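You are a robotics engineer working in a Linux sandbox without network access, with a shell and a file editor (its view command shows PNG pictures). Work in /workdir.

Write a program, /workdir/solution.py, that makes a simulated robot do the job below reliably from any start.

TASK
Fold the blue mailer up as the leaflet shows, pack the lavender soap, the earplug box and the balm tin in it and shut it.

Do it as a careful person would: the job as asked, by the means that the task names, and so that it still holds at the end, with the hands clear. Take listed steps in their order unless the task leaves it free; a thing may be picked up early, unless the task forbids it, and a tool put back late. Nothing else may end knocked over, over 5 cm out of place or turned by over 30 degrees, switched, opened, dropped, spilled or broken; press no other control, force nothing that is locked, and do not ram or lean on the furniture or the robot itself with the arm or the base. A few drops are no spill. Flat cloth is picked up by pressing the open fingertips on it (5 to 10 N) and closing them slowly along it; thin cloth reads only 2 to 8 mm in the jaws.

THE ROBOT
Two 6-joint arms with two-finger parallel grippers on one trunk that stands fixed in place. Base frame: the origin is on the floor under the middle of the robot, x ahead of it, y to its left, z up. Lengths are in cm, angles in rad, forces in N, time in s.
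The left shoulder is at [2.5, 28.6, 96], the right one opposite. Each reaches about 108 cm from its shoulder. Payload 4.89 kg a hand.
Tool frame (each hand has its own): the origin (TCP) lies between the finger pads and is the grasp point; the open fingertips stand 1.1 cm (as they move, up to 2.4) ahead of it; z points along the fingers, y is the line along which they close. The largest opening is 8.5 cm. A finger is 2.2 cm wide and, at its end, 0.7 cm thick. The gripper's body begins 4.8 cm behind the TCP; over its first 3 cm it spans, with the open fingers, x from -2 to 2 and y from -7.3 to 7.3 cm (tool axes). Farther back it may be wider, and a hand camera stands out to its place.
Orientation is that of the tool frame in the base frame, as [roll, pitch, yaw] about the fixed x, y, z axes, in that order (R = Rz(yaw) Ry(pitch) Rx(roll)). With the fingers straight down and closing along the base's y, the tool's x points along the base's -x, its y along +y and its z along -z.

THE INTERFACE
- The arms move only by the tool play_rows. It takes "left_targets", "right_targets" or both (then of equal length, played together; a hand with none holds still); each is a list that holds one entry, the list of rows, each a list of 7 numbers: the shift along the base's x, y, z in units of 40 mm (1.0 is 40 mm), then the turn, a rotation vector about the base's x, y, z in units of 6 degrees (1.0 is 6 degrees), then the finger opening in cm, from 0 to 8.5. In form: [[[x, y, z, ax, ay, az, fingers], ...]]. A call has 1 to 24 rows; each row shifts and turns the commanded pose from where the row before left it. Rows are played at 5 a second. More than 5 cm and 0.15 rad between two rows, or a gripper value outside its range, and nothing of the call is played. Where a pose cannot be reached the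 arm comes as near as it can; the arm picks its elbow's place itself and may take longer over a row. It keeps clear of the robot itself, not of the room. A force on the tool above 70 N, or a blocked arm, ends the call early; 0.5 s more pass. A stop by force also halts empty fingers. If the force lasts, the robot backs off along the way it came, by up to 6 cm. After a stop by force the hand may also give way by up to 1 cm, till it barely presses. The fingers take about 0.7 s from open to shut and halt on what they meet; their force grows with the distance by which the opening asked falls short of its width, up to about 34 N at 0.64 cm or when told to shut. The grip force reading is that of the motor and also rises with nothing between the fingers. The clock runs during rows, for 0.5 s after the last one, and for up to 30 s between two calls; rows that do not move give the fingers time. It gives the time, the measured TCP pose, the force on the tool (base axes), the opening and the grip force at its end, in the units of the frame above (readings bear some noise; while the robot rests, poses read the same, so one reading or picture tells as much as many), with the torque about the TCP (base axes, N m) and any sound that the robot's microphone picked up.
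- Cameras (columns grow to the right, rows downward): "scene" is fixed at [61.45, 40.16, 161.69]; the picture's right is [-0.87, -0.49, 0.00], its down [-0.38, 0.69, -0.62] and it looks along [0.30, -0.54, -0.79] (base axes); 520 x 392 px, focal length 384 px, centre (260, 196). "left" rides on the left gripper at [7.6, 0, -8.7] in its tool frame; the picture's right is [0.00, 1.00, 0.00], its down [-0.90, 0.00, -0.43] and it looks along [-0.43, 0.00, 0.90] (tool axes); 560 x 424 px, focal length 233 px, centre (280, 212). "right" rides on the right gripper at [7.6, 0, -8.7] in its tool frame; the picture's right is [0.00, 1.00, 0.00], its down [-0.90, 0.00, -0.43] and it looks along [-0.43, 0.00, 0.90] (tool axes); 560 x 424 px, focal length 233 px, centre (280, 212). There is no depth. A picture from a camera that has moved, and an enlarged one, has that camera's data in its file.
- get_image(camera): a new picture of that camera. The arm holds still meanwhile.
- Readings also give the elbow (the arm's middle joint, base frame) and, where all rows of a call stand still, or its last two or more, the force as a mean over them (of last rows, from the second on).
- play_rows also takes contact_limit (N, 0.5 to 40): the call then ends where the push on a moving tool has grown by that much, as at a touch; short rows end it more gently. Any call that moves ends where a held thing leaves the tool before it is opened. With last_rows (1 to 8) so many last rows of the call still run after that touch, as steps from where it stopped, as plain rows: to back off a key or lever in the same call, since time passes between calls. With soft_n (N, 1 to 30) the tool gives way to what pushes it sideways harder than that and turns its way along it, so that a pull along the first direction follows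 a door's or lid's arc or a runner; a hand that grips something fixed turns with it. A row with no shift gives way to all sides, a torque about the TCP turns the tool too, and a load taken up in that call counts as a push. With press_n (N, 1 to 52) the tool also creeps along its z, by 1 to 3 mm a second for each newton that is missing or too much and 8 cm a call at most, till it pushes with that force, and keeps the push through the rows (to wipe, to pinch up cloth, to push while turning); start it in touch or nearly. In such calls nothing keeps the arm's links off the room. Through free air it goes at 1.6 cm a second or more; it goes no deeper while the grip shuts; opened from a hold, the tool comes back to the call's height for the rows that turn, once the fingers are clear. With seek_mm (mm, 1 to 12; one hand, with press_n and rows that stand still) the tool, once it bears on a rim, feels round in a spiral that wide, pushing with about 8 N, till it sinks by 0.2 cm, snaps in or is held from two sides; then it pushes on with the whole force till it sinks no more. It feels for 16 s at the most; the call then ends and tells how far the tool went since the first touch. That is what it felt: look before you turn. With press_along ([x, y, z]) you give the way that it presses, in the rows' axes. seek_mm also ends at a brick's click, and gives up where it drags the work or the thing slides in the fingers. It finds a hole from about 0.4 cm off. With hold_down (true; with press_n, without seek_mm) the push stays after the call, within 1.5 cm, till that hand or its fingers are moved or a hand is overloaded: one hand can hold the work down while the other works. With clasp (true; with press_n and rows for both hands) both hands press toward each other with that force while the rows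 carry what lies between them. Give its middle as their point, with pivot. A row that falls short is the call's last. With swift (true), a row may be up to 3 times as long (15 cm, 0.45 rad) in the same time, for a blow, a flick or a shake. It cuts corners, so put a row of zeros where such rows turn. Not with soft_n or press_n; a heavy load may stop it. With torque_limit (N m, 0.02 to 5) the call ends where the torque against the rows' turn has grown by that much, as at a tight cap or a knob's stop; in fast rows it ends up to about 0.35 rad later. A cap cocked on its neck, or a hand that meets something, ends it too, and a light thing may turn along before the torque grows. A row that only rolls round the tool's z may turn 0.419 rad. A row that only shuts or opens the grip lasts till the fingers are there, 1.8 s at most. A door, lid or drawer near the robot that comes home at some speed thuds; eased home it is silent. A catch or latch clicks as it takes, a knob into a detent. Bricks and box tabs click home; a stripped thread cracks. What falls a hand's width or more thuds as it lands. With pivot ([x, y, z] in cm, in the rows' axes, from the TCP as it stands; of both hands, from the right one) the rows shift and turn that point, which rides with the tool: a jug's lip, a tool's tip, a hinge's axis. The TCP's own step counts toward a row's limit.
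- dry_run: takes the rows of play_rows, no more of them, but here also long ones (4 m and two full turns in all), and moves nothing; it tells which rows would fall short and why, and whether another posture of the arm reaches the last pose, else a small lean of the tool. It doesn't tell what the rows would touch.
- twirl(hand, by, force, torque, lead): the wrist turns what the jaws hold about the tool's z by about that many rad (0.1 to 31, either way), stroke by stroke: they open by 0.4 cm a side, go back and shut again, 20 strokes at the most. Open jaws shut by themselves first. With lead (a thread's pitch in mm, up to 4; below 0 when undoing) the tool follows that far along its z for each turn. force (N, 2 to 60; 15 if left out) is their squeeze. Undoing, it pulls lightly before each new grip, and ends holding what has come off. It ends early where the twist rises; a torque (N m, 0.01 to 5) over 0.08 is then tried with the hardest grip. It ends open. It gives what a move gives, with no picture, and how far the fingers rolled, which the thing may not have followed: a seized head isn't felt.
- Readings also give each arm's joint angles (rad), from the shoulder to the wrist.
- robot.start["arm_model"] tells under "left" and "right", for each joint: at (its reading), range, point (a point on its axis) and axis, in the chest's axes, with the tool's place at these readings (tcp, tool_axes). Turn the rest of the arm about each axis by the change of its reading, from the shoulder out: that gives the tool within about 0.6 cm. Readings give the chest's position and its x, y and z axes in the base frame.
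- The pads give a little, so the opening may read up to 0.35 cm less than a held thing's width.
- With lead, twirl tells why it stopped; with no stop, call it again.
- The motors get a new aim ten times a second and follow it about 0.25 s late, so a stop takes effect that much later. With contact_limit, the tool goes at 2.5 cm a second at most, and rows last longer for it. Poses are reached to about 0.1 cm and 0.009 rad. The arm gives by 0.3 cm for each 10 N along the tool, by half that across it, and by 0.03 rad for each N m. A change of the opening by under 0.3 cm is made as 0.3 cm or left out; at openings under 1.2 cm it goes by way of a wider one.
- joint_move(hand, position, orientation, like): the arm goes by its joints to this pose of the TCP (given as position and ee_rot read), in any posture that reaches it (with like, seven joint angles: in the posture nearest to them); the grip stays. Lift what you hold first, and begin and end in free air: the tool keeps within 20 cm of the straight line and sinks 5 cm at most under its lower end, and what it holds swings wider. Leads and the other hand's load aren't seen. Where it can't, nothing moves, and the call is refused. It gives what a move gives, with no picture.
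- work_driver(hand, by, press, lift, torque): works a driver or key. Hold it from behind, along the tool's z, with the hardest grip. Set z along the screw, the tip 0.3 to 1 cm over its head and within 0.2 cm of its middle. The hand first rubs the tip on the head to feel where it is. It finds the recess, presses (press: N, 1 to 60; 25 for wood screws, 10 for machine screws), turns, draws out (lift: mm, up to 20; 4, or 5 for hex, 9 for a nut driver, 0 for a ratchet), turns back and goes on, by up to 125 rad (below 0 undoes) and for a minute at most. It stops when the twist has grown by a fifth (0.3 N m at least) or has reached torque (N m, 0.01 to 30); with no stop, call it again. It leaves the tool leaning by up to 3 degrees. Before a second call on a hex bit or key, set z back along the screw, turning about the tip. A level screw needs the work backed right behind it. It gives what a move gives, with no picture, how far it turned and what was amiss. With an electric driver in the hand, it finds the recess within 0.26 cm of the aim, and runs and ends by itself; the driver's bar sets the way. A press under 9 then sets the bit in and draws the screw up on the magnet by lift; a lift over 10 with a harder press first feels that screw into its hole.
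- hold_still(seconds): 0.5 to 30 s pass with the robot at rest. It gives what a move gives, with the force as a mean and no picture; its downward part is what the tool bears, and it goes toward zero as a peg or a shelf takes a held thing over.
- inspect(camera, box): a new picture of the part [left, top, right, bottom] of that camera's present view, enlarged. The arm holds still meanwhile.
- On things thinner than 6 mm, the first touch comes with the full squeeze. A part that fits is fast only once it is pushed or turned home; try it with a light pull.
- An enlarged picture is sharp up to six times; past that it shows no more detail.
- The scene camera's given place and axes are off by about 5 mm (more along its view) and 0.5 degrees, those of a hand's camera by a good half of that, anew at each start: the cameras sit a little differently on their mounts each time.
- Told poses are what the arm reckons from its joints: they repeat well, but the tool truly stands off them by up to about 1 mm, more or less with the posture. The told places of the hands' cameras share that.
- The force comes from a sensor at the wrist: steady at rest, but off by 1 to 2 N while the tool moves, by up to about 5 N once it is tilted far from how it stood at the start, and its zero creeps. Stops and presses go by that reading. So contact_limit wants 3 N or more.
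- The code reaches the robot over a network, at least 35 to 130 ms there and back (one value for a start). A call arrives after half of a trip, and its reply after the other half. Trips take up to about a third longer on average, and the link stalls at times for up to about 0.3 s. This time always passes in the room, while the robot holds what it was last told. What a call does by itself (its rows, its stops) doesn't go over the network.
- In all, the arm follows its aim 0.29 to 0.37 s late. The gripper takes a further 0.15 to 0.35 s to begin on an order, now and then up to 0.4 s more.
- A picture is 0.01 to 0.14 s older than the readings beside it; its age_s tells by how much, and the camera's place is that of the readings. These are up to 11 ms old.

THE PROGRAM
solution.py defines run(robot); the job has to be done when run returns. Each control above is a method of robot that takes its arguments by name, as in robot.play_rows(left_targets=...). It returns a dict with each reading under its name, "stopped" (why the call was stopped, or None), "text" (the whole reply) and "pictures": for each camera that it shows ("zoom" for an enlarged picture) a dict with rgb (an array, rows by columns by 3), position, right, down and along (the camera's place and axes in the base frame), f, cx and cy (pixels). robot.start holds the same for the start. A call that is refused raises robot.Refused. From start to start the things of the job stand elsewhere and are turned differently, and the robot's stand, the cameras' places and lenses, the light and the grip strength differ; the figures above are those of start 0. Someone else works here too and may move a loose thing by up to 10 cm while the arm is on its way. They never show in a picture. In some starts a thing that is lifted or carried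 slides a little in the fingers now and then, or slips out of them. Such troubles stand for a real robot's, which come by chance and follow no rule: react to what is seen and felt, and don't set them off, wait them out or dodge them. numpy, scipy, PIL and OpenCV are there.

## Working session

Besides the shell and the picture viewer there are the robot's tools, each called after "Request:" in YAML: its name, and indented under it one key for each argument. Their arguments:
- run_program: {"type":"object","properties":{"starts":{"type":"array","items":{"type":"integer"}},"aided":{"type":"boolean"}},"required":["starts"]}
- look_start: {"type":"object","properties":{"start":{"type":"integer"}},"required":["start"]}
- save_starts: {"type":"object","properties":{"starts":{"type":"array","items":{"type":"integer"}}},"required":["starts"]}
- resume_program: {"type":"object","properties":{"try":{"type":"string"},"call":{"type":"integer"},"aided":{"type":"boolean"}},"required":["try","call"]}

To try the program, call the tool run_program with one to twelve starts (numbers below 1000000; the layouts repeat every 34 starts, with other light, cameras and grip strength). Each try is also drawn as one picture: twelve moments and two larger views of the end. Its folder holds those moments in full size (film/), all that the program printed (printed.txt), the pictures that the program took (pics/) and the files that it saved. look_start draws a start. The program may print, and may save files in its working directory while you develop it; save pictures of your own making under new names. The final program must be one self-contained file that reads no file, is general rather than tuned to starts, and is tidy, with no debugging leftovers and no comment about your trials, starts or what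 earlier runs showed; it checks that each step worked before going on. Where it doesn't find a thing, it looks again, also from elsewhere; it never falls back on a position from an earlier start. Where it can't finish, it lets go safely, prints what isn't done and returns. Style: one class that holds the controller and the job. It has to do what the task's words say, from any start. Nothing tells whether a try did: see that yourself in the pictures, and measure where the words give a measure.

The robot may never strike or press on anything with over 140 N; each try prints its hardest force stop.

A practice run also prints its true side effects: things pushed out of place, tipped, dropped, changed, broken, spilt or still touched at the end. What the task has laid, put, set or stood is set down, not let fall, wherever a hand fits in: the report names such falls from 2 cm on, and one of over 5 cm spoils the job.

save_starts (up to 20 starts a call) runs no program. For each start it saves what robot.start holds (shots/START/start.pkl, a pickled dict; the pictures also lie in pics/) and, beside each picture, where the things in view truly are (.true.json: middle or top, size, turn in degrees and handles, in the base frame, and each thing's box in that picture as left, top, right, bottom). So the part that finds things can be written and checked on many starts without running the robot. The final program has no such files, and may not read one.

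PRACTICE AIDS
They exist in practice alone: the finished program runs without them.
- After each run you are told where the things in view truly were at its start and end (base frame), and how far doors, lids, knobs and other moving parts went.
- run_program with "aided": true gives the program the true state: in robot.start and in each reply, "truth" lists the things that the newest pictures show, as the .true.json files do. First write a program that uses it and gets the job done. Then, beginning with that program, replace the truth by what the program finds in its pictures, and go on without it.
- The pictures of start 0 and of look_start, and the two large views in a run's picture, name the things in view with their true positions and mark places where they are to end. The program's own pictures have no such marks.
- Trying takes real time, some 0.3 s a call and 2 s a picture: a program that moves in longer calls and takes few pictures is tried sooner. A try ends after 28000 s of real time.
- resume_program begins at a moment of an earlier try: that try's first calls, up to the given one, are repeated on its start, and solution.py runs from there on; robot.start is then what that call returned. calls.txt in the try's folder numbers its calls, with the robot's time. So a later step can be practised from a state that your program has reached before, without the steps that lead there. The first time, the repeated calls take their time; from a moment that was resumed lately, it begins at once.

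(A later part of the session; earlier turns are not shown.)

```bash
cd /workdir; cat dev/src/a_head.py dev/src/b_control.py
```

```text
"""Folds the blue mailer, packs the soap, the earplug box and the balm tin in it and shuts it.

Lengths are in cm, angles in degrees. The mailer's frame has its origin on the table under the middle
of the base: u runs from the front wall to the back wall, v to the left, z up. A hand's pose is
(position of the TCP, rotation, opening) in the robot's base frame.

The blank is folded with its front overhanging the table's edge, where a finger can get under the card.
The card springs back, so each crease is bent well past the angle at which it is to stay.
"""
import itertools
import re
from functools import partial

import cv2
import numpy as np
from scipy.optimize import least_squares
from scipy.spatial.distance import cdist
from scipy.spatial.transform import Rotation

SIDE = {"left": 1, "right": -1}
OTHER = {"left": "right", "right": "left"}
ENDS = {"front wall": -1, "back wall": 1}
UP = np.array([0.0, 0.0, 1.0])
FINGERS_DOWN = np.diag([-1.0, 1.0, -1.0])
OPEN = 8.5
TRIES = 3  # of each step

TABLE_HEIGHT = 74.0
CARD = 0.3
FOLDING_INSET = 2.9  # of the base's middle from the table's edge
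PACKING_INSET = 8.0
MAT = 10.0  # the side of a square under each of the goods that covers its mat

# In the order of packing. Each has a white label on top, in a border of its own hue that is as much
# greener than grey as its tint tells.
GOODS = {
    "lavender soap": {"size": (7.0, 4.8, 1.8), "label": (6.1, 4.0), "round": False, "hue": 270, "tint": -0.25},
    "earplug box": {"size": (5.6, 3.6, 1.7), "label": (4.9, 2.95), "round": False, "hue": 28, "tint": 0.02},
    "balm tin": {"size": (4.3, 4.3, 1.7), "label": (3.45, 3.45), "round": True, "hue": 130, "tint": 0.22},
}


def blank_panels():
    """Gives each panel of the flat blank: its parent, a point on its crease, the way out and its outline."""
    def whole(half):
        return half + [(u, -v) for u, v in reversed(half)]

    def strip(near, far, half_near, half_far):
        return [(-half_near, near), (half_near, near), (half_far, far), (-half_far, far)]

    ear = [(5.45, 8.05), (12.6, 8.05), (12.5, 10.3), (11.1, 12.75), (5.9, 12.75), (5.5, 12.4)]
    wing = [(13.1, 7.3), (22.2, 7.3), (19.85, 14.05), (17.4, 14.05), (15.8, 12.6), (14.8, 11.5), (13.8, 9.9),
            (13.3, 8.6)]
    panels = {
        "base": (None, (0, 0), (1, 0), whole([(-5.15, 8.3), (5.15, 8.3)])),
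        "front wall": ("base", (-5.15, 0), (-1, 0),
                       whole([(-11.85, 0.3), (-12.3, 0.9), (-12.85, 1.05), (-12.85, 8.05), (-5.15, 8.05)])),
        "back wall": ("base", (5.15, 0), (1, 0), whole([(5.15, 8.05), (12.9, 8.05)])),
        "lid": ("back wall", (12.9, 0), (1, 0), whole([(12.9, 7.3), (22.85, 7.3)])),
        "flap": ("lid", (22.85, 0), (1, 0),
                 whole([(22.85, 6.8), (27.6, 6.8), (28.7, 6.47), (29.62, 5.55), (29.95, 4.4)])),
    }
    for side, k in SIDE.items():
        for name, parent, crease, outline in [
            ("front ear", "front wall", 8.05, [(-u, v) for u, v in ear]),
            ("back ear", "back wall", 8.05, ear),
            ("wing", "lid", 7.3, wing),
            ("outer wall", "base", 8.3, strip(8.3, 16.1, 5.3, 5.3)),
            ("wall top", f"{side} outer wall", 16.1, strip(16.1, 16.7, 4.95, 4.95)),
            ("inner wall", f"{side} wall top", 16.7, strip(16.7, 24.25, 4.95, 4.6)),
        ]:
            panels[f"{side} {name}"] = (parent, (0, k * crease), (0, k), [(u, k * v) for u, v in outline])
    return panels


PANELS = blank_panels()
SIDE_PANELS = ("outer wall", "wall top", "inner wall", "front ear", "back ear")


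def blank_samples():
    """Gives the corners, points along the outer rims and points within the faces, as rows (panel, u, v, ...).

    A rim's row also holds the way out of its panel."""
    corners, rims, faces = [], [], []
    for index, (parent, _, away, outline) in enumerate(PANELS.values()):
        outline = np.float32(outline)
        sense = np.sign(cv2.contourArea(outline, oriented=True))
        corners += [(index, *corner) for corner in outline]
        for a, b in zip(outline, np.roll(outline, -1, axis=0)):
            length = np.linalg.norm(b - a)
            out = sense * np.array([b[1] - a[1], a[0] - b[0]]) / length
            count = 0 if parent and out @ away < -0.999 else int(length / 0.7)
            rims += [(index, *(a + (b - a) * (i + 0.5) / count), *out) for i in range(count)]
        grid = [np.arange(low + 0.8, high, 2.0) for low, high in zip(outline.min(0), outline.max(0))]
        faces += [(index, u, v) for u, v in itertools.product(*grid)
                  if cv2.pointPolygonTest(outline, (float(u), float(v)), False) > 0]
    return np.array(corners), np.array(rims), np.array(faces)


CORNERS, RIMS, FACES = blank_samples()


def vec(*values):
    return np.array(values, float)


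def unit(vector):
    return np.asarray(vector, float) / np.linalg.norm(vector)


def sind(angle):
    return np.sin(np.radians(angle))


def cosd(angle):
    return np.cos(np.radians(angle))


def wrap(angle, period=360):
    return (angle + period / 2) % period - period / 2


def span(start, end, count):
    """Gives even steps from start, which is left out, to end."""
    return np.linspace(start, end, count + 1)[1:]


def turned(rotation_vector):
    return Rotation.from_rotvec(rotation_vector, degrees=True).as_matrix()


def turn_between(before, after):
    return Rotation.from_matrix(after @ before.T).as_rotvec(degrees=True)


def orient(lean=(0, 0), yaw=0):
    """Gives the rotation of a hand whose body leans toward +x and +y; at yaw 0 its camera faces the robot."""
    return turned([-lean[1], lean[0], 0]) @ turned(yaw * UP) @ FINGERS_DOWN


def lean_and_yaw(rotation):
    body = -rotation[:, 2]
    level = max(np.hypot(body[0], body[1]), 1e-9)
    lean = body[:2] / level * np.degrees(np.arctan2(level, body[2]))
    rest = orient(lean).T @ rotation
    return lean, -np.degrees(np.arctan2(rest[1, 0], rest[0, 0]))


def lowered(pose, depth):
    return pose[0] - depth * UP, *pose[1:]


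def finger_reach(opening):
    """Gives how far the fingertips stand ahead of the TCP."""
    return np.sqrt(5.75 ** 2 - (opening / 2 - 0.57) ** 2) - 3.32


def box_gap(points, place, size):
    """Gives how near points come to a rectangle of that size at an x, y and yaw; below 0 if within it."""
    beyond = np.abs((points - place[:2]) @ turned(place[2] * UP)[:2, :2]) - vec(*size[:2]) / 2
    return np.min(np.linalg.norm(np.maximum(beyond, 0), axis=1) + np.minimum(beyond.max(axis=1), 0))


def arm_posture(hand, position, rotation):
    """Gives the places of the arm's joints for a pose, the yaw that they add up to and whether the pose is in easy reach."""
    k = SIDE[hand]
    shoulder, z = vec(6, 42 * k, 96), rotation[:, 2]
    wrist = position - 24.2 * z
    x, y, _ = wrist - shoulder
    heading = np.degrees(np.arctan2(y, x) + np.arcsin(13.4 * k / np.hypot(x, y)))
    ahead, across = vec(cosd(heading), sind(heading), 0), vec(-sind(heading), cosd(heading), 0)
    link = unit(np.cross(z, across))
    knuckle = wrist - 10 * link
    out, up = (knuckle - shoulder) @ ahead, knuckle[2] - shoulder[2]
    bend = np.arccos(np.clip((out ** 2 + up ** 2 - 42.5 ** 2 - 39.2 ** 2) / (2 * 42.5 * 39.2), -1, 1))
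    lift = np.arctan2(out, up) - np.arctan2(39.2 * np.sin(bend), 42.5 + 39.2 * np.cos(bend))
    elbow = shoulder + 42.5 * (np.sin(lift) * ahead + np.cos(lift) * UP)
    roll = np.degrees(np.arctan2(-rotation[:, 0] @ np.cross(z, link), -rotation[:, 0] @ link))
    easy = np.hypot(out, up) < 81.4 and bend < 2.66 and knuckle[0] > 22.5 and abs(z @ across) < 0.97 and abs(roll) < 172
    aside = 13.4 * k * across
    return {"forearm": [wrist, knuckle, knuckle + aside, elbow], "upper arm": [shoulder - aside, elbow - aside],
            "yaw": heading - roll, "easy": easy}


def arm_spheres(hand, pose):
    """Gives rows (x, y, z, radius) that cover the fingers (the first ten), the hand and the arm."""
    position, rotation, opening = pose
    tip, half = finger_reach(opening), opening / 2
    finger = [(half + 0.4, tip - 0.9, 1.1), (half + 0.7, tip - 2.6, 1.3), (half + 1.2, tip - 4.5, 1.7),
              (3 + half / 2, -4.2, 2), (4.6, -6.3, 2.2)]
    body = [(0, -8.5, 4), (0, -12, 4.4), (0, -16, 4.4), (0, -20, 4.8), (8, -9.2, 2.2), (5, -11, 1.5), (-4.5, -10.5, 2.2)]
    spheres = np.array([(0, k * y, z, r) for k in (1, -1) for y, z, r in finger] + [(x, 0, z, r) for x, z, r in body])
    spheres[:, :3] = position + spheres[:, :3] @ rotation.T
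    posture = arm_posture(hand, position, rotation)
    joints = posture["forearm"]
    forearm = [(*(a + (b - a) * i / count), 5 if i else 5.8)
               for a, b, count in zip(joints, joints[1:], (2, 2, 7)) for i in range(count)]
    upper_arm = [(*point, 8) for point in np.linspace(*posture["upper arm"], 8)]
    return np.vstack([spheres, forearm, upper_arm])


def sphere_gap(these, those):
    return np.min(cdist(these[:, :3], those[:, :3]) - these[:, 3:] - those[:, 3])


def project(picture, points):
    """Gives the columns and rows at which points show in a picture."""
    local = (points - picture["position"]) @ picture["axes"]
    depth = np.maximum(local[..., 2:], 1e-3)
    return picture["f"] * local[..., :2] / depth + picture["centre"]


def on_level(picture, pixels, z):
    """Gives the x and y at which pixels' rays meet a level plane."""
    rays = np.c_[(pixels - picture["centre"]) / picture["f"], np.ones(len(pixels))] @ picture["axes"].T
    return picture["position"][:2] + rays[:, :2] * (z - picture["position"][2]) / np.minimum(rays[:, 2:], -1e-3)


def sample(image, pixels, outside=0.0):
    """Gives an image's values at an array (m, n, 2) of places between its pixels."""
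    pixels = np.float32(np.clip(pixels, -1e4, 1e4))
    return cv2.remap(image, pixels[..., 0], pixels[..., 1], cv2.INTER_LINEAR, borderValue=outside)


def panel_frames(place, table, angles):
    """Gives the rotations and shifts that take each panel from the flat blank to the base frame."""
    frames = {None: (turned(place[2] * UP), vec(place[0], place[1], table + CARD / 2))}
    for (name, (parent, crease, out, _)), angle in zip(PANELS.items(), angles):
        rotation, shift = frames[parent]
        crease, out = vec(*crease, 0), vec(*out, 0)
        along = vec(out[1], -out[0], 0)
        fold = (np.outer(along, along) + np.outer(cosd(angle) * out + sind(angle) * UP, out)
                + np.outer(cosd(angle) * UP - sind(angle) * out, UP))
        frames[name] = (rotation @ fold, shift + rotation @ (crease - fold @ crease))
    return tuple(np.array([frames[name][i] for name in PANELS]) for i in (0, 1))


def panel_points(frames, samples, eye):
    """Gives where rows (panel, u, v) lie, each on the face of its panel that is turned to the eye."""
    rotations, shifts = (part[samples[:, 0].astype(int)] for part in frames)
    points = shifts + rotations[:, :, 0] * samples[:, 1:2] + rotations[:, :, 1] * samples[:, 2:3]
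    normals = rotations[:, :, 2]
    return points + normals * CARD / 2 * np.sign(np.sum((eye - points) * normals, axis=1, keepdims=True))


def silhouette(picture, frames):
    mask = np.zeros(picture["card"].shape, np.float32)
    points = panel_points(frames, CORNERS, picture["position"])
    ahead = (points - picture["position"]) @ picture["axes"][:, 2] > 1
    pixels = project(picture, points)
    for index in range(len(PANELS)):
        own = CORNERS[:, 0] == index
        if ahead[own].all():
            cv2.fillPoly(mask, [np.int32(pixels[own] * 8)], 1.0, shift=3)
    return mask


class MailerJob:
    """Holds the arms' controller, what is known of the table and the mailer, and the steps of the job.

    A step that finds something amiss raises RuntimeError."""

    def __init__(self, robot):
        self.robot = robot
        self.reading = dict(robot.start)
        self.aim = {hand: self.pose(hand) for hand in SIDE}
        self.mounts = {hand: np.zeros(6) for hand in SIDE}  # each camera's shift and turn on its mount
        self.table = TABLE_HEIGHT
        self.edge = 0.0
        self.place = np.zeros(3)  # the mailer's x, y and turn
        self.angles = dict.fromkeys(PANELS, 0.0)
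        self.ear_gap = 0.15  # the u at which the tips of the ears are pinched
        self.goods = {}  # x, y, top and yaw of those that were seen on the table
        self.stack = CARD  # the height to which the tray is filled
        self.clicks = 0

    # ----- Control -----

    def call(self, control, **arguments):
        reply = getattr(self.robot, control)(**arguments)
        self.reading.update(reply)
        self.clicks += len(re.findall(r"heard:.*click", reply["text"]))
        return reply

    def wait(self, seconds):
        self.call("hold_still", seconds=seconds)

    def pose(self, hand):
        rotation = Rotation.from_euler("xyz", self.reading[f"{hand}_ee_rot"]).as_matrix()
        return vec(*self.reading[f"{hand}_position"]), rotation, float(np.clip(self.width(hand), 0, OPEN))

    def width(self, hand):
        return self.reading[f"{hand}_gripper_width"]

    def press(self, hand):
        """Gives the force with which the hand bears down."""
        return self.reading[f"{hand}_ft_force"][2]

    def tips(self, point, lean=(0, 0), yaw=0, opening=0, face=None, rim=None, rotation=None, place=None):
        """Gives the pose that has the middle of the fingertips at a point of the mailer's frame.

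        With face, a normal, the fingers are shifted along it till they just touch the plane through the
        point; rim, a direction and a distance, tells where that plane ends."""
        rotation = orient(lean, yaw) if rotation is None else rotation
        point = vec(*point)
        if face is not None:
            back = np.arange(0, 5.01 if rim else 0.7, 0.1)
            half = opening / 2 + np.interp(back, [0, 0.55, 0.6, 3, 5], [0.75, 0.75, 1.4, 1.45, 3.2])
            hull = np.vstack([np.c_[0 * back + x, k * half, -back] for x in (-1.1, 1.1) for k in (-1, 1)]) @ rotation.T
            if rim:
                hull = hull[hull @ rim[0] <= rim[1]]
            point = point - unit(face) * (hull @ unit(face)).min()
        x, y, turn = self.place if place is None else place
        axes = turned(turn * UP)
        tip = vec(x, y, self.table) + axes @ point
        return tip - axes @ rotation[:, 2] * finger_reach(opening), axes @ rotation, opening

    def inner_pad(self, hand, point, lean, opening):
        """Gives the pose in which the finger nearer to the mailer's middle has its pad's end at the point."""
        rotation = orient(lean)
        return self.tips(vec(*point) + SIDE[hand] * rotation[:, 1] * opening / 2, lean, opening=opening)

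    @staticmethod
    def rows_through(starts, paths, step):
        """Cuts the hands' paths into poses a row apart, with yaws that keep the wrists inside their range."""
        def coordinates(hand, pose):
            lean, yaw = lean_and_yaw(pose[1])
            about = arm_posture(hand, *pose[:2])["yaw"]
            return np.r_[pose[0], lean, about + wrap(yaw - about)]

        rows = [{hand: starts[hand] for hand in paths}]
        for index in range(max(map(len, paths.values()))):
            goals = {hand: path[min(index, len(path) - 1)] for hand, path in paths.items()}
            legs = {hand: (coordinates(hand, rows[-1][hand]), coordinates(hand, goals[hand])) for hand in paths}
            count = 1
            for a, b in legs.values():
                turn = np.linalg.norm(turn_between(orient(a[3:5], a[5]), orient(*np.split(a + (b - a) / 10, [3, 5])[1:])))
                count = max(count, int(np.ceil(max(np.linalg.norm((b - a)[:3]) / step, 10 * turn / 7.3) - 1e-6)))
            for share in span(0, 1, count):
                between = {hand: a + (b - a) * share for hand, (a, b) in legs.items()}
                rows.append({hand: (c[:3], orient(c[3:5], c[5]), goals[hand][2]) for hand, c in between.items()})
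        return rows

    def check_clear(self, poses):
        """Refuses poses that are out of reach, or bring an arm against the table or the other arm."""
        spheres = {hand: arm_spheres(hand, pose) for hand, pose in {**self.aim, **poses}.items()}
        for hand, pose in poses.items():
            x, _, z, radius = spheres[hand][13:].T
            if not arm_posture(hand, *pose[:2])["easy"]:
                raise RuntimeError(f"the {hand} arm can't reach there")
            if np.min(np.hypot(np.maximum(self.edge - x, 0), np.maximum(z - self.table, 0)) - radius) < 1:
                raise RuntimeError(f"the {hand} arm would meet the table")
        if sphere_gap(*spheres.values()) < -0.5:
            raise RuntimeError("the arms would meet")

    def passes_mailer(self, hand, path):
        """Tells whether a path lies in the hand's reach and keeps well off the mailer."""
        frames = panel_frames(self.place, self.table, self.angles.values())
        card = np.pad(panel_points(frames, np.vstack([RIMS[:, :3], FACES]), 1000 * UP), ((0, 0), (0, 1)))
        poses = (row[hand] for row in self.rows_through({hand: path[0]}, {hand: path}, 2))
        return all(arm_posture(hand, *pose[:2])["easy"] and sphere_gap(arm_spheres(hand, pose), card) > 1.2
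                   for pose in poses)

    def move(self, paths, step=4.5, touch=None):
        """Takes each hand in paths through its list of poses, by at most step a row.

        With touch the move ends where the push has grown by that force."""
        for hand in paths:
            unloaded = np.linalg.norm(self.reading[f"{hand}_ft_force"]) < 5
            if unloaded and np.linalg.norm(self.aim[hand][0] - self.pose(hand)[0]) > 0.1:
                self.resync(hand)
        rows = self.rows_through(self.aim, paths, step)
        for poses in rows[1:]:
            self.check_clear(poses)
        for first in range(0, len(rows) - 1, 24):
            part = rows[first:first + 25]
            arguments = {"contact_limit": touch} if touch else {}
            for hand in paths:
                arguments[f"{hand}_targets"] = [[
                    np.r_[(b[hand][0] - a[hand][0]) / 4, turn_between(a[hand][1], b[hand][1]) / 6, b[hand][2]].tolist()
                    for a, b in zip(part, part[1:])]]
            reply = self.call("play_rows", **arguments)
            self.aim.update(part[-1])
            if reply["stopped"] or "out of reach" in reply["text"]:
                for hand in paths:
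                    self.resync(hand)
                lost_hold = re.search(r"row (\d+).*left the tool", str(reply["stopped"]))
                if lost_hold:  # as happens whenever card comes out from between the fingers
                    rest = rows[min(first + int(lost_hold[1]), len(rows) - 1):]
                    self.move({hand: [poses[hand] for poses in rest] for hand in paths}, step, touch)
                elif not (touch and reply["stopped"]):
                    raise RuntimeError(f"a move ended early: {reply['stopped'] or 'out of reach'}")
                return

    def move_to(self, poses, step=4.5):
        self.move({hand: [pose] for hand, pose in poses.items()}, step)

    def resync(self, hand):
        """Aims on from where the hand is, as the robot does after a stop."""
        self.aim[hand] = (*self.pose(hand)[:2], self.aim[hand][2])

    def push(self, hand, path, step=1.0, limit=12):
        """Takes a hand along a path among the card and gives up where it jams."""
        self.move({hand: path}, step, touch=limit)
        if self.reading["stopped"]:
            raise RuntimeError(f"the {hand} hand is held up")

    def grip(self, hand, opening):
        """Opens or shuts the fingers where they are; gives their width."""
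        self.move({hand: [(*self.aim[hand][:2], opening)] * 5})
        return self.width(hand)

    def lookout(self, hand):
        """Gives a pose beside and above the mailer from which the hand's camera sees all of it."""
        k = SIDE[hand]
        return self.tips((-2, k * 26, 24), (0, k * 55), k * 90, place=(*self.place[:2], 0))

    def holds_good(self, hand):
        return self.reading[f"{hand}_grip_force"] > 2 and max(3, self.aim[hand][2] + 0.17) < self.width(hand) < 7.5

    def bear_down(self, poses, force):
        """Lowers hands onto the card till they hold it down with that force; gives how far under its pose each aims."""
        wanted, depths = {hand: self.press(hand) + force for hand in poses}, dict.fromkeys(poses, 0)
        for _ in range(4):
            self.move({hand: [lowered(pose, depths[hand])] for hand, pose in poses.items()}, 0.5)
            self.note("held")
            if all(self.press(hand) > wanted[hand] - 2 for hand in poses):
                return depths
            for hand in poses:
                depths[hand] += np.clip((wanted[hand] - self.press(hand)) / 18, 0, 0.35)
        raise RuntimeError("a hand finds nothing to hold down")

    def withdraw(self, hand):
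        """Sets down what a hand carries, lets go, backs it out along its fingers and takes it to its lookout."""
        position, rotation, opening = self.aim[hand]
        if np.linalg.norm(position - self.lookout(hand)[0]) < 1:
            return
        if self.holds_good(hand):
            self.move({hand: [(vec(*position[:2], self.table + 1.5), rotation, opening)]}, 0.4, touch=3)
        opening = min(OPEN, self.width(hand) + 1.2) if self.width(hand) > 0.15 else 0
        self.grip(hand, opening)
        position = self.aim[hand][0]
        back = position - 7 * rotation[:, 2]
        if not arm_posture(hand, back, rotation)["easy"]:
            back = position + 7 * UP
        self.move({hand: [(back, rotation, opening)]}, 2)
        self.move({hand: [(vec(*back[:2], max(back[2], self.table + 20)), rotation, opening), self.lookout(hand)]}, 3)
```

```bash
cd /workdir; cat dev/src/c_sight.py
```

```text
    # ----- Sight -----

    def picture(self, camera):
        """Takes a picture and marks its pixels: 1 for blue card, -1 for other things, 0 where an arm is."""
        shot = self.call("get_image", camera=camera)["pictures"][camera]
        rgb = np.float32(shot["rgb"])
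        axes = np.column_stack([shot["right"], shot["down"], shot["along"]])
        told = {"camera": camera, "told": (vec(*shot["position"]), axes), "rgb": rgb, "f": shot["f"],
                "centre": vec(shot["cx"], shot["cy"]) - 0.5}
        picture = self.mounted(told, self.mounts)
        height, width = rgb.shape[:2]
        pixels = np.dstack(np.meshgrid(np.arange(1.5, width, 4), np.arange(1.5, height, 4)))
        rays = np.dstack([(pixels - picture["centre"]) / picture["f"], np.ones(pixels.shape[:2])]) @ axes.T
        rays /= np.linalg.norm(rays, axis=2, keepdims=True)
        spheres = np.vstack([arm_spheres(hand, self.pose(hand)) for hand in SIDE])
        centres, radii = spheres[:, :3] - picture["position"], 1.1 * spheres[:, 3] + 0.2
        tangents = np.sum(centres ** 2, axis=1) - radii ** 2
        hidden = ((rays @ centres.T > np.sqrt(np.abs(tangents))) & (tangents > 10)).any(axis=2)
        picture["free"] = cv2.resize(np.float32(~hidden), (width, height), interpolation=cv2.INTER_NEAREST)
        red, green, blue = cv2.split(cv2.GaussianBlur(rgb, (0, 0), 0.7))
        blueness = np.log((blue + 4) / (red + 4))
        black = (picture["free"] == 0) & (green > 12) & (green < 70)  # the arms' own parts show the colour cast
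        cast = np.median(blueness[black]) if black.sum() > 500 else 0
        picture["tint"] = blue - red
        picture["card"] = np.clip((blueness - cast - 0.37) / 0.1, -1, 1) * picture["free"]
        return picture

    def pictures_from(self, poses):
        self.move_to(poses)
        return [self.picture(hand) for hand in poses]

    @staticmethod
    def mounted(picture, mounts):
        """Gives the picture with its camera's place put right for how the camera sits on its mount."""
        position, axes = picture["told"]
        mount = mounts.get(picture["camera"], np.zeros(6))
        return {**picture, "position": position + axes @ mount[:3], "axes": axes @ turned(mount[3:])}

    def search(self, pictures, reach, sweep):
        """Moves the mailer's model, by up to reach and sweep, to where most of it lies on blue card."""
        body = panel_points(panel_frames((0, 0, 0), self.table, self.angles.values()), FACES, 1000 * UP)[::2]
        for step in (4.0, 1.5, 0.5):
            shifts = np.arange(-reach, reach + 0.01, step)
            shifts = np.array([(x, y, 0) for x in shifts for y in shifts]) + vec(*self.place[:2], 0)
            found = []
            for turn in self.place[2] + np.arange(-sweep, sweep + 0.01, 3 * step):
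                points = (body @ turned(turn * UP).T)[None] + shifts[:, None]
                scores = sum(sample(picture["card"], project(picture, points)).sum(axis=1) for picture in pictures)
                found.append((scores.max(), *shifts[scores.argmax(), :2], wrap(turn)))
            self.place = vec(*max(found)[1:])
            reach, sweep = 1.5 * step, 4.5 * step

    def scan(self, pictures, name):
        """Turns one panel of the model to where it covers the most blue card and the least else."""
        def score(angle):
            frames = panel_frames(self.place, self.table, {**self.angles, name: angle}.values())
            covered = sum(np.vdot(silhouette(picture, frames), picture["card"]) for picture in pictures)
            return covered - 0.7 * abs(angle - self.angles[name])

        self.angles[name] = max([self.angles[name], *np.arange(0.0, 121, 5)], key=score)

    @staticmethod
    def match_rims(picture, frames, reach):
        """Looks for the card's rim within reach pixels of the model's outline.

        Gives the rim samples that were found, their pixels and normals, and how many should have shown."""
        points = panel_points(frames, RIMS, picture["position"])
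        rotations = frames[0][RIMS[:, 0].astype(int)]
        outward = rotations[:, :, 0] * RIMS[:, 3:4] + rotations[:, :, 1] * RIMS[:, 4:5]
        pixels = project(picture, points)
        along = project(picture, points + 0.1 * np.cross(rotations[:, :, 2], outward)) - pixels
        normals = along[:, ::-1] * (1, -1) / (np.linalg.norm(along, axis=1, keepdims=True) + 1e-9)
        normals *= np.sign(np.sum(normals * (project(picture, points + 0.1 * outward) - pixels), axis=1, keepdims=True))

        def across(image, offsets):
            return sample(image, pixels[:, None] + normals[:, None] * np.array(offsets)[:, None])

        model = silhouette(picture, frames)
        rays = points - picture["position"]
        edge_on = np.abs(np.sum(rays * rotations[:, :, 2], axis=1)) < 0.13 * np.linalg.norm(rays, axis=1)
        due = ((across(model, [2.5, 4.5]).max(axis=1) < 0.3) & (across(model, [-2, -3.5]).min(axis=1) > 0.7)
               & (across(picture["free"], [-4, 4]).min(axis=1) > 0.5) & ~edge_on)
        offsets = np.arange(-reach, reach + 0.01, 0.25)
        drop = across(picture["tint"], offsets - 0.75) - across(picture["tint"], offsets + 0.75)
        rim = (across(picture["card"], offsets - 2) > 0.3) & (across(picture["card"], offsets + 2) < -0.3)
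        best = np.argmax(np.where(rim, drop * (1 - 0.3 * np.abs(offsets) / reach), 0), axis=1)
        found = due & rim[np.arange(len(best)), best] & (np.abs(offsets[best]) < reach)
        return RIMS[found], (pixels + normals * offsets[best, None])[found], normals[found], due.sum()

    def fit(self, pictures, loose=(), calibrate=False):
        """Fits the mailer's place and folds, and the cameras' mounts if asked, to the card's rims.

        Gives the share of the model's outline that lies on a rim."""
        def unpack(values):
            return panel_frames(values[:3], self.table, values[3:-12]), dict(zip(SIDE, values[-12:].reshape(2, 6)))

        def state(change):
            values = start.copy()
            values[free] += change * spread[free]
            return values

        def errors(change):
            frames, mounts = unpack(state(change))
            parts = [change]
            for picture, (rims, pixels, normals, _) in zip(pictures, matches):
                view = self.mounted(picture, mounts)
                off = np.sum((project(view, panel_points(frames, rims, view["position"])) - pixels) * normals, axis=1)
                parts.append(off / (1 + (3 * off / reach) ** 2) ** 0.25)
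            return np.concatenate(parts)

        start = np.r_[self.place, list(self.angles.values()), np.ravel(list(self.mounts.values()))]
        folds = [20 if name in loose else 2 if self.angles[name] else 0 for name in PANELS]
        spread = np.r_[3, 3, 10, folds, np.full(12, 0.2 if calibrate else 0)]
        free = spread > 0
        change = np.zeros(free.sum())
        for reach in (12, 6, 3, 2):
            frames, mounts = unpack(state(change))
            matches = [self.match_rims(self.mounted(picture, mounts), frames, reach) for picture in pictures]
            change = least_squares(errors, change, max_nfev=8).x
        values = state(change)
        self.place, self.mounts = values[:3], unpack(values)[1]
        self.angles.update({name: angle for name, angle in zip(PANELS, values[3:-12]) if name in loose})
        return sum(len(match[0]) for match in matches) / max(30, sum(match[3] for match in matches))

    def look(self, hands=tuple(SIDE), loose=(), more=()):
        """Finds the mailer, and the angles of the loose panels, from these hands' lookouts and in more pictures."""
        for _ in range(3):
            pictures = [*self.pictures_from({hand: self.lookout(hand) for hand in hands}), *more]
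            more, expected = (), (self.place, dict(self.angles))
            guesses = [(0.4, *expected)]
            for reach in (0, 14):
                self.place, self.angles = expected[0], dict(expected[1])
                if reach:
                    self.search(pictures, reach, 40)
                for name in loose:
                    self.scan(pictures, name)
                share = self.fit(pictures, loose)
                if share > 0.7:
                    return
                guesses.append((share, self.place, self.angles))
            _, self.place, self.angles = max(guesses, key=lambda guess: guess[0])
        raise RuntimeError("the mailer isn't seen as it should be")

    def confirm(self, hands):
        """Makes sure, just before these hands set to, that the mailer is still as it was seen."""
        frames = panel_frames(self.place, self.table, self.angles.values())
        matches = [self.match_rims(self.picture(hand), frames, 7) for hand in hands]
        self.note("confirm %d/%d" % (sum(len(match[0]) for match in matches), sum(match[3] for match in matches)))
        if sum(len(match[0]) for match in matches) < 0.68 * sum(match[3] for match in matches):
            raise RuntimeError("the mailer has been moved")

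    def expect(self, panel, least):
        if self.angles[panel] < least:
            raise RuntimeError(f"the {panel} has sprung back to {self.angles[panel]:.0f} degrees")

    def find_edge(self, pictures):
        """Finds where, going ahead, the grey floor gives way to the wooden table."""
        xs = np.arange(self.place[0] - 30, self.place[0] - 3, 0.05)
        strip = np.dstack(np.broadcast_arrays(xs[None], self.place[1] + np.arange(-25, 25, 0.5)[:, None], self.table))
        rises = []
        for picture in pictures:
            pixels = project(picture, strip)
            red, _, blue = cv2.split(sample(picture["rgb"], pixels))
            warmth = np.where(sample(picture["card"], pixels) < -0.9, np.log((red + 4) / (blue + 4)), np.nan)
            rises.append(np.nan_to_num(np.clip(warmth[:, 10:] - warmth[:, :-10], -0.5, 0.5)))
        rise = np.vstack(rises).mean(axis=0)
        if rise.max() < 0.04:
            raise RuntimeError("the table's edge isn't seen")
        self.edge = np.average(xs[5:-5], weights=np.maximum(rise - 0.7 * rise.max(), 0))

    def find_good(self, name, pictures, top=2.6):
        """Finds one of the goods by its label or, if that is face down, by its colour.

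        Gives its x, y and yaw for a top that high over the table, or None."""
        good, found = GOODS[name], [(1.0, None)]
        for picture in pictures:
            rgb = cv2.GaussianBlur(picture["rgb"], (0, 0), 0.6)
            hue, saturation, _ = cv2.split(cv2.cvtColor(rgb, cv2.COLOR_RGB2HSV))
            own = np.abs(wrap(hue - good["hue"])) < 25
            masks = [(rgb.min(axis=2) > level, good["label"]) for level in range(70, 250, 15)]
            masks += [(own & (saturation > level), good["size"][:2]) for level in (0.3, 0.45, 0.6, 0.7)]
            for mask, size in masks:
                for contour in cv2.findContours(np.uint8(mask), cv2.RETR_LIST, cv2.CHAIN_APPROX_NONE)[0]:
                    if not 25 < len(contour) < 900:
                        continue
                    pixels = contour[:, 0].astype(float)
                    outline = cv2.convexHull(np.float32(on_level(picture, pixels, self.table + top)))
                    (x, y), sides, yaw = cv2.minAreaRect(outline)
                    misfit = np.abs(np.log((vec(max(sides), min(sides)) + 0.12) / size)).sum() / 0.35
                    if misfit > 1 or not self.edge - 3 < x < self.edge + 48:
                        continue
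                    fill = cv2.contourArea(outline) / np.prod(sides)
                    solid = cv2.contourArea(contour) / max(cv2.contourArea(cv2.convexHull(contour)), 1)
                    misfit += abs(fill - (0.8 if good["round"] else 0.96)) / 0.25 + max(0, 0.9 - solid) / 0.1
                    middle = pixels.mean(axis=0)
                    within, border = (np.median(sample(rgb, (middle + scale * (pixels - middle))[None])[0], axis=0)
                                      for scale in (0.8, 1.14))
                    if size == good["label"]:
                        tint = 1 - (border[0] + border[2]) / (2 * border[1] + 1)
                        misfit += abs(np.clip(tint, -0.25, 0.22) - good["tint"]) / 0.3
                        misfit += max(0, 0.82 - within.min() / within.max()) / 0.1
                        misfit += max(0, border.min() / within.min() - 0.8) / 0.1
                    else:
                        misfit += 0.4 + (not mask[int(middle[1]), int(middle[0])])
                    found.append((misfit, vec(x, y, wrap(yaw + 90 * (sides[1] > sides[0]), 180))))
        self.dev_found = found
        return min(found, key=lambda candidate: candidate[0])[1]

    def over_table(self, aside, x=78):
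        """Gives poses from which the hands look straight down on the table, that far to the mailer's sides."""
        return {hand: self.tips((0, k * aside, 28), (-3, k * 5), place=(x, self.place[1], 0)) for hand, k in SIDE.items()}

    def hunt(self, name):
        """Looks all over the table for one of the goods."""
        for aside, x in ((33, 78), (24, 66), (45, 66), (45, 82), (24, 78)):
            seen = self.find_good(name, self.pictures_from(self.over_table(aside, x)))
            if seen is not None:
                self.goods[name] = seen
                return
        raise RuntimeError(f"the {name} isn't seen")
```

```bash
cd /workdir; sed -n 1,370p dev/src/d_job.py
```

```text
    # ----- Bringing the blank to the table's edge -----

    def survey(self):
        """Finds the blank, the table's edge and the goods, and learns how the hands' cameras sit."""
        self.place = vec(78, -10, 0)
        self.search([self.picture(camera) for camera in ("scene", *SIDE)], 44, 180)
        square = (*self.place[:2], 0)
        slanting = {hand: self.tips((-3, k * 14, 25), (-8, k * 20), -k * 90, place=square) for hand, k in SIDE.items()}
        pictures = self.pictures_from(slanting) + self.pictures_from(self.over_table(33))
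        pictures += self.pictures_from({hand: self.lookout(hand) for hand in SIDE})
        self.search(pictures, 12, 24)
        if self.fit(pictures, calibrate=True) < 0.7:
            raise RuntimeError("the blank isn't seen")
        pictures = [self.mounted(picture, self.mounts) for picture in pictures]
        self.find_edge(pictures[-2:])
        for name in GOODS:
            self.goods[name] = self.find_good(name, pictures)
            if self.goods[name] is None:
                self.hunt(name)
                self.look()

    def free_place(self, inset, outline, room, margin, rightmost):
        """Gives a place that far in from the table's edge, as well between the arms as the goods allow.

        The outline keeps off their mats on the way there, and the room for the hands a margin off the goods."""
        def laid(points, place):
            return place[:2] + np.array(points) @ turned(place[2] * UP)[:2, :2].T

        def cost(place):
            swept = np.vstack([laid(outline, self.place + (place - self.place) * share) for share in span(0, 1.1, 8)])
            total = abs(place[1] + 4) + 0.5 * abs(place[1] - self.place[1]) + max(0, -24 - place[1])
            for name, good in self.goods.items():
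                if GOODS[name]["round"]:
                    mat = np.linalg.norm(swept - good[:2], axis=1).min() - 0.67 * MAT
                else:
                    mat = box_gap(swept, good, (MAT, MAT))
                crowding = max(0, margin - box_gap(laid(room, place), good, GOODS[name]["size"]))
                total += 8 * max(0, 1 - mat) + 30 * crowding / margin ** 0.7
            return total

        return min((vec(self.edge + inset, y, 0) for y in np.arange(rightmost, 4.1)), key=cost)

    def slide_to_edge(self):
        """Drags the blank under two fingertips till its front overhangs the table's edge."""
        def fingers(height, place):
            unturn = turned(-place[2] * UP)
            return {hand: self.tips((2, 12 * k, height), face=UP, rotation=unturn @ orient((-10, 20 * k)), place=place)
                    for hand, k in SIDE.items()}

        if abs(self.place[0] - self.edge - FOLDING_INSET) + abs(self.place[2]) / 4 < 0.8:
            return
        room = [*itertools.product((5, 8, 11), range(-24, 25, 2)), *itertools.product((24, 28), range(-15, 0, 2))]
        goal = self.free_place(FOLDING_INSET, RIMS[:, 1:3], room, margin=1, rightmost=-34)
        for _ in range(6):
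            way = goal - self.place
            if np.all(np.abs(way) < (0.3, 1.5, 1.2)):
                return
            end = self.place + 1.17 * way  # the fingertips creep over the card
            self.move_to(fingers(8, self.place))
            self.confirm(SIDE)
            self.move_to(fingers(1.2, self.place))
            depths = self.bear_down(fingers(-0.3, self.place), 10)
            stops = [fingers(-0.3, self.place + (end - self.place) * share) for share in span(0, 1, 10)]
            self.move({hand: [lowered(stop[hand], depths[hand]) for stop in stops] for hand in SIDE}, 2.5)
            self.move_to(fingers(6, end))
            self.place = goal
            self.look()
        raise RuntimeError("the blank doesn't follow the fingers")

    # ----- Folding the tray -----

    def raise_back_wall(self):
        """The left hand tips the blank over the edge, so that the right one gets under the lid and lifts it."""
        def holder(height):
            return self.tips((0.3, 0, height), (-54, 0), opening=OPEN, face=UP)

        def tipper(height):
            swing = np.clip(-1.6 * (self.place[1] + 16), 0, 28)  # keeps the wrist off the other arm
            rotation = turned(-swing * UP) @ orient((-54, 0))
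            return self.tips((-9.7 - 3 * sind(swing), 0, height), opening=OPEN, face=UP, rotation=rotation)

        def slider(v, height):
            return self.tips((26, v, height), (0, -52), -90, face=UP)

        def lifter(angle, aside=0):
            def between(*values):
                return np.interp(angle, [60, 100, 118, 128], values)

            face, radius, v = vec(sind(angle), 0, -cosd(angle)), between(20, 20, 11, 6.3), between(4.8, 4.2, 2, 1)
            point = vec(5.15 + radius * cosd(angle), -v - aside, 0.15 + radius * sind(angle)) + 0.15 * face
            lean = between(0, 8, 20, 20), -between(52, 45, 15, 10)
            return self.tips(point, lean, -90, face=face, rim=(vec(0, -1, 0), 6.8 - v))

        start = self.angles["back wall"] - 12
        if start < 5:
            self.slide_to_edge()
            self.move({"left": [tipper(8)], "right": [slider(-11, 8)]})
            self.confirm(SIDE)
            self.move({"left": [tipper(1.2)], "right": [slider(-10, 0.4)]})
            self.move({"left": [tipper(-1.1)]}, 0.6)
            self.move({"right": [slider(-5.6, 0.4)]}, 1.5)
            self.move({"left": [tipper(1.5), holder(1.5)]}, 2)
            start = 12
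        else:
            self.move({"left": [tipper(10), holder(1.5)], "right": [lifter(start, 12), lifter(start)]})
        self.bear_down({"left": holder(-0.9)}, 18)
        self.move({"right": [lifter(angle) for angle in np.r_[span(start, 100, 12), span(100, 141, 14)]]}, 2.5)
        self.note("back wall over")
        self.wait(5)
        self.move({"right": [lifter(angle) for angle in (128, 118, 109, 100, 90, 80, 70, 60)] + [lifter(58, 12)]}, 4)
        self.move({"left": [holder(4), tipper(10)]})
        self.angles["back wall"] = 77
        self.look(loose=["back wall", "lid"])
        self.expect("back wall", 62)

    def base_holder(self, height, u=0.0, lean=8):
        """Gives the pose in which the right hand holds the base and its side down with open fingers."""
        return self.tips((u, -8, height), (-lean, 0), opening=OPEN, face=UP)

    def raise_front_wall(self):
        """The left hand hooks under the overhanging front wall while the right one holds the base down."""
        def hook(angle):
            radius = np.interp(angle, [0, 55, 135], [7.1, 5.8, 6.3])
            out, face = vec(-cosd(angle), 0, sind(angle)), vec(-sind(angle), 0, -cosd(angle))
            lean = np.interp(angle, [0, 90, 135], [-38, -45, -25]), 20
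            return self.tips(vec(-5.15, 3, 0.15) + radius * out + 0.15 * face, lean, face=face, rim=(out, 7.7 - radius))

        self.slide_to_edge()
        self.move({"right": [self.base_holder(14, -1, 0), self.base_holder(8, -1, 0)],
                   "left": [self.tips((-14, 10, 14), (-25, 20))]})
        self.confirm(SIDE)
        self.move({"right": [self.base_holder(1.5, 1.7, 0)]})
        self.move({"left": [self.tips((-14.8, 3, height), (-36, 20)) for height in (3, -3.2)]})
        self.bear_down({"right": self.base_holder(-0.9, 1.7, 0)}, 20)
        self.move({"left": [hook(angle) for angle in np.r_[-12, span(-12, 132, 18), span(132, 141, 4)]]}, 1.5)
        self.note("front wall over")
        self.wait(5)
        self.move({"left": [hook(angle) for angle in span(141, 60, 6)] + [self.tips((-14, 10, 14), (-25, 20))]}, 3)
        self.move({"right": [self.base_holder(1.5, 1.7, 0), self.base_holder(14, -1, 0)]})
        self.angles["front wall"] = 78
        self.look(loose=["front wall"])
        self.expect("front wall", 62)

    def fold_ears(self, hand):
        """Sweeps the front and the back ear on the hand's side right round, so that they stay across."""
        k = SIDE[hand]

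        def beside(u, v, height):
            return self.tips((u, k * v, height), (0, k * 54))

        def pusher(angle):
            out, inward = vec(0, k, 0), vec(-end * sind(wall), 0, 0)
            face = sind(angle) * out - cosd(angle) * inward
            point = vec(end * (5.15 + 1.3 * cosd(wall)), k * 8.05, 1.4) + 3.4 * (cosd(angle) * out + sind(angle) * inward)
            swing = np.interp(angle, [80, 150], [0, 12])
            return self.tips(point + 0.15 * face, 54 * vec(-end * sind(swing), k * cosd(swing)), k * end * swing, face=face)

        for name, end in ENDS.items():
            wall, ear = self.angles[name], f"{hand} {name.split()[0]} ear"
            if self.angles[ear] > 80:
                continue
            self.move({hand: [beside(end * 9.5, 17, 9), beside(end * 9.5, 12.5, 2), pusher(-20)]})
            self.move({hand: [pusher(angle) for angle in span(-20, 172, 16)]}, 1)
            self.note("ear over")
            self.wait(4)
            self.move({hand: [pusher(angle) for angle in span(172, 90, 5)] + [beside(0, 12, 2), beside(0, 18, 8)]}, 2)
            self.angles[ear] = 100

    def nudge_walls_in(self, hand):
        """Leaves the back wall as steep as its crease will hold it, and the front wall at the same slope."""
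        k = SIDE[hand]

        def front(angle):
            point = (-5.3 - 6.3 * cosd(angle), k * 3, 6.3 * sind(angle))
            return self.tips(point, (-35, k * 25), face=(-sind(angle), 0, -cosd(angle)))

        def back(angle):
            point = (5.3 + 21.5 * cosd(angle), k * 4.5, 21.5 * sind(angle))
            return self.tips(point, (-8, k * 48), face=(sind(angle), 0, -cosd(angle)))

        self.move({hand: [self.tips((-11, k * 16, 12), (-20, k * 30)), front(50)]})
        self.move({hand: [front(angle) for angle in (62, 70, self.angles["back wall"] + 3)]}, 1)
        self.move({hand: [front(60), self.tips((-8, k * 16, 14), (-20, k * 30)), self.tips((2, k * 18, 22), (-8, k * 48)),
                          self.tips((17, k * 14, 21), (-8, k * 48)), back(58)]})
        self.move({hand: [back(angle) for angle in (70, 85, 96)]}, 2)
        self.move({hand: [back(72), self.tips((13, k * 16, 22), (-8, k * 48)), self.tips((-2, k * 20, 20), (-10, k * 30))]})

    def ear_holder(self, height, opening=0.0, v=8.05):
        """Gives the pose in which the left hand has the tips of both left ears between its fingers."""
        return self.tips((self.ear_gap, v, height), (-8, 0), opening=opening)

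    def pinch_ears(self):
        """Pinches the left ears and draws them down, which pulls the front and back walls upright."""
        self.move({"left": [self.ear_holder(13, 4, 7.8)]}, 3)
        self.push("left", [self.ear_holder(1.4, 4, 7.8)], 0.5)
        self.note("round ears")
        self.move({"left": [self.ear_holder(1.4, opening) for opening in (2.5, 1.5)]})
        if not 0.15 < self.grip("left", 0) < 0.8:
            raise RuntimeError("the left ears aren't across")
        self.move({"left": [self.ear_holder(-0.5)]}, 0.3)
        self.note("drawn down")
        self.angles.update({"front wall": 88, "back wall": 88, "left front ear": 91, "left back ear": 91})

    def check_upright(self):
        """Makes sure that the pinch has both ears; the next one aims more toward an ear that it has missed."""
        self.look(["right"], list(ENDS))
        for wall, end in ENDS.items():
            if self.angles[wall] < 81.5:
                self.ear_gap += 0.2 * end
                raise RuntimeError(f"the {wall} isn't drawn upright")
        self.angles.update(dict.fromkeys(ENDS, 88))

    def hold_ears(self):
        if self.width("left") < 0.15:
            self.pinch_ears()
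            self.check_upright()

    def fold_left_ears(self):
        self.slide_to_edge()
        self.move({"right": [self.base_holder(14), self.base_holder(9)]})
        self.confirm(["right"])
        self.move({"right": [self.base_holder(1.5)]})
        self.bear_down({"right": self.base_holder(-0.9)}, 20)
        self.fold_ears("left")
        self.nudge_walls_in("left")
        self.pinch_ears()
        self.move({"right": [self.base_holder(3), self.base_holder(14)]})
        self.check_upright()

    def fold_right_ears(self):
        self.hold_ears()
        self.fold_ears("right")
        self.look(["right"], ["right front ear", "right back ear"])
        self.expect("right front ear", 70)
        self.expect("right back ear", 70)
        self.angles.update({"right front ear": 99, "right back ear": 99})

    def overhangs(self, hand):
        """Tells whether there is room for a finger between the table's edge and the front corner of a side."""
        return -2.8 < self.tips((-4.5, SIDE[hand] * 14.5, 0))[0][0] - self.edge < -0.5

    def is_flat(self, hand):
        return self.angles[f"{hand} outer wall"] < 25

    def raise_side(self, hand):
        """Hooks under the overhanging corner of a side and creases it, so that it stays half way up."""
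        k = SIDE[hand]

        def hook(angle):
            face = vec(0, k * sind(angle), -cosd(angle))
            point = vec(-4.5, k * (8.3 + 6.3 * cosd(angle)), 0.15 + 6.3 * sind(angle)) + 0.15 * face
            lean = np.interp(angle, [30, 90], [-40, -30]), k * np.interp(angle, [0, 90], [20, 35])
            return self.tips(point, lean, face=face, rim=(vec(-1, 0, 0), 0.8))

        if not self.overhangs(hand):
            raise RuntimeError(f"the {hand} side doesn't overhang the table's edge")
        way_in = [self.tips((-8, k * 18, 14), (-25, k * 20)), self.tips((-7.5, k * 16, 6), (-30, k * 20))]
        self.move({hand: [*way_in, self.tips((-7.3, k * 14.5, -3), (-38, k * 20))]})
        self.move({hand: [hook(angle) for angle in np.r_[-6, span(-6, 15, 4), span(15, 90, 10)]]}, 1.5)
        self.note("side up")
        self.move({hand: [hook(angle) for angle in span(90, 32, 6)] + way_in[::-1]}, 3)
        self.angles[f"{hand} outer wall"] = 50
        self.look([hand], [f"{hand} outer wall"])
        self.expect(f"{hand} outer wall", 32)

    def stand_side_up(self, hand):
        """Pushes a creased side upright from outside and opens the jaws over it."""
        k = SIDE[hand]

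        def pusher(angle):
            out, face = vec(0, k * cosd(angle), sind(angle)), vec(0, k * sind(angle), -cosd(angle))
            lean = -5, k * np.interp(angle, [30, 88], [58, 22])
            return self.tips(vec(-1, k * 8.3, 0.15) + 12.6 * out + 0.15 * face, lean, face=face, rim=(out, 3.65))

        self.move({hand: [self.tips((-1, k * 26, 15), (-5, k * 55)), self.tips((-1, k * 25, 6), (-5, k * 58)), pusher(30)]}, 3)
        self.move({hand: [pusher(angle) for angle in span(30, 86, 12)]}, 1.5)
        self.move({hand: [self.inner_pad(hand, (-1, k * 9.9, 12.6), (-5, k * lean), opening)
                          for opening, lean in ((0, 20), (3.5, 8), (7, 0))]}, 2)
        self.note("stood up")

    def roll_in(self, hand):
        """Rolls an upright side's inner wall down over the ears and works its tab into the slot."""
        k, clicks = SIDE[hand], self.clicks

        def roller(angle):
            v = 8 - 4.7 * sind(angle) + np.interp(angle, [0, 90, 110, 120, 180], [1.6, 0.4, 0, 0, -0.45])
            point = -1, k * v, 8 + 4.7 * cosd(angle) + 0.3 * sind(angle)
            return self.inner_pad(hand, point, (-5, 0), np.interp(angle, [90, 120, 150], [7, 5.3, 3.3]))

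        def astride(height, opening):
            return self.tips((-1, k * (8.47 - max(opening, 0.9) / 2), height), (-5, 0), opening=opening)

        def set_side(*angles):
            self.angles.update({f"{hand} {name}": angle for name, angle in zip(SIDE_PANELS, angles)})

        self.push(hand, [roller(angle) for angle in span(0, 150, 18)], limit=20)
        self.note("rolled")
        set_side(90, 80, 100, 90, 90)
        closing = [(3, 3.3), (2, 3), (1.6, 2.5), (1.6, 2), (1.6, 1.5)]
        self.push(hand, [astride(*stop) for stop in closing for _ in range(3)], limit=30)
        for pinch in range(8):
            self.move({hand: [astride(1.6, 1.5)] * 4 + [astride(1.6, 0.3)] * 6})
            self.tab(hand, "pinched")
            if self.width(hand) < 1.06 or pinch % 3 == 2:  # pressed down before it is over its slot, the tab jams
                self.move({hand: [astride(1.6, 1.4)] * 4 + [astride(0.45, 1.4)]}, 0.4)
                self.tab(hand, "seated")
                self.move({hand: [astride(0.45, 0.3)] * 6})
                self.tab(hand, "squeezed")
                if self.clicks > clicks:
                    set_side(90, 90, 90, 90, 90)
                    return
                self.grip(hand, 1.5)
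        raise RuntimeError(f"the {hand} tab doesn't click")

    def lock_right_side(self):
        """Closes the right side while the left hand holds the front and back walls upright by their ears."""
        if self.is_flat("right") and self.width("left") < 0.15:
            self.slide_to_edge()
        self.hold_ears()
        if self.is_flat("right"):
            self.raise_side("right")
        self.stand_side_up("right")
        self.move({"left": [self.ear_holder(0.7)]}, 0.3)  # lets the walls back from under the wall's top
        self.note("eased")
        self.roll_in("right")

    def on_sides(self, hands, height, opening):
        """Gives the poses in which these hands have their jaws astride their side walls."""
        return {hand: self.tips((-1, 8 * SIDE[hand], height), (-8, 0), opening=opening) for hand in hands}

    def take_sides(self, hands):
        """Grips the side walls from above; a hand may be on its wall already."""
        for hand in hands:
            if self.width(hand) > 0.5:
                self.grip(hand, 3)
            else:
                self.move_to(self.on_sides([hand], 13, 3))
                self.confirm([hand])
            self.push(hand, [self.on_sides([hand], 4, 3)[hand]], 0.5)
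            if not 0.6 < self.grip(hand, 0) < 1.4:
                raise RuntimeError(f"the {hand} wall isn't between the fingers")

    def lock_left_side(self):
        """Closes the left side while the right hand holds the tray by its right wall."""
        self.withdraw("left")
        if self.width("right") < 0.5:
            self.take_sides(["right"])
        self.look(["left"])
        if self.is_flat("left"):
            if not self.overhangs("left"):
                self.take_sides(["right"])
                self.place = vec(self.edge + FOLDING_INSET, self.place[1], 0)
                self.move_to(self.on_sides(["right"], 4, 0), 1)
                self.look(["left"])
            self.raise_side("left")
        self.stand_side_up("left")
        self.roll_in("left")

    def carry_tray(self):
        """Carries the tray by both its side walls to where it stands well on the table and clear of the goods."""
        self.take_sides(SIDE)
        self.move_to(self.on_sides(SIDE, 4.5, 0), 1)
        outline = list(itertools.product(range(-5, 6, 2), range(-8, 9, 2)))
        room = [(u, 0) for u in range(-4, 25, 2)]
        self.place = self.free_place(PACKING_INSET, outline, room, margin=21, rightmost=-29)
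        self.move_to(self.on_sides(SIDE, 4.5, 0), 1.5)
        self.move_to(self.on_sides(SIDE, 3.9, 0), 0.5)
        self.move({hand: 5 * [pose] for hand, pose in self.on_sides(SIDE, 3.9, 3).items()})
        self.move_to(self.on_sides(SIDE, 1.5, 3), 1)
        self.bear_down(self.on_sides(SIDE, 0.2, 3), 16)  # the palms press the walls' tops level
```

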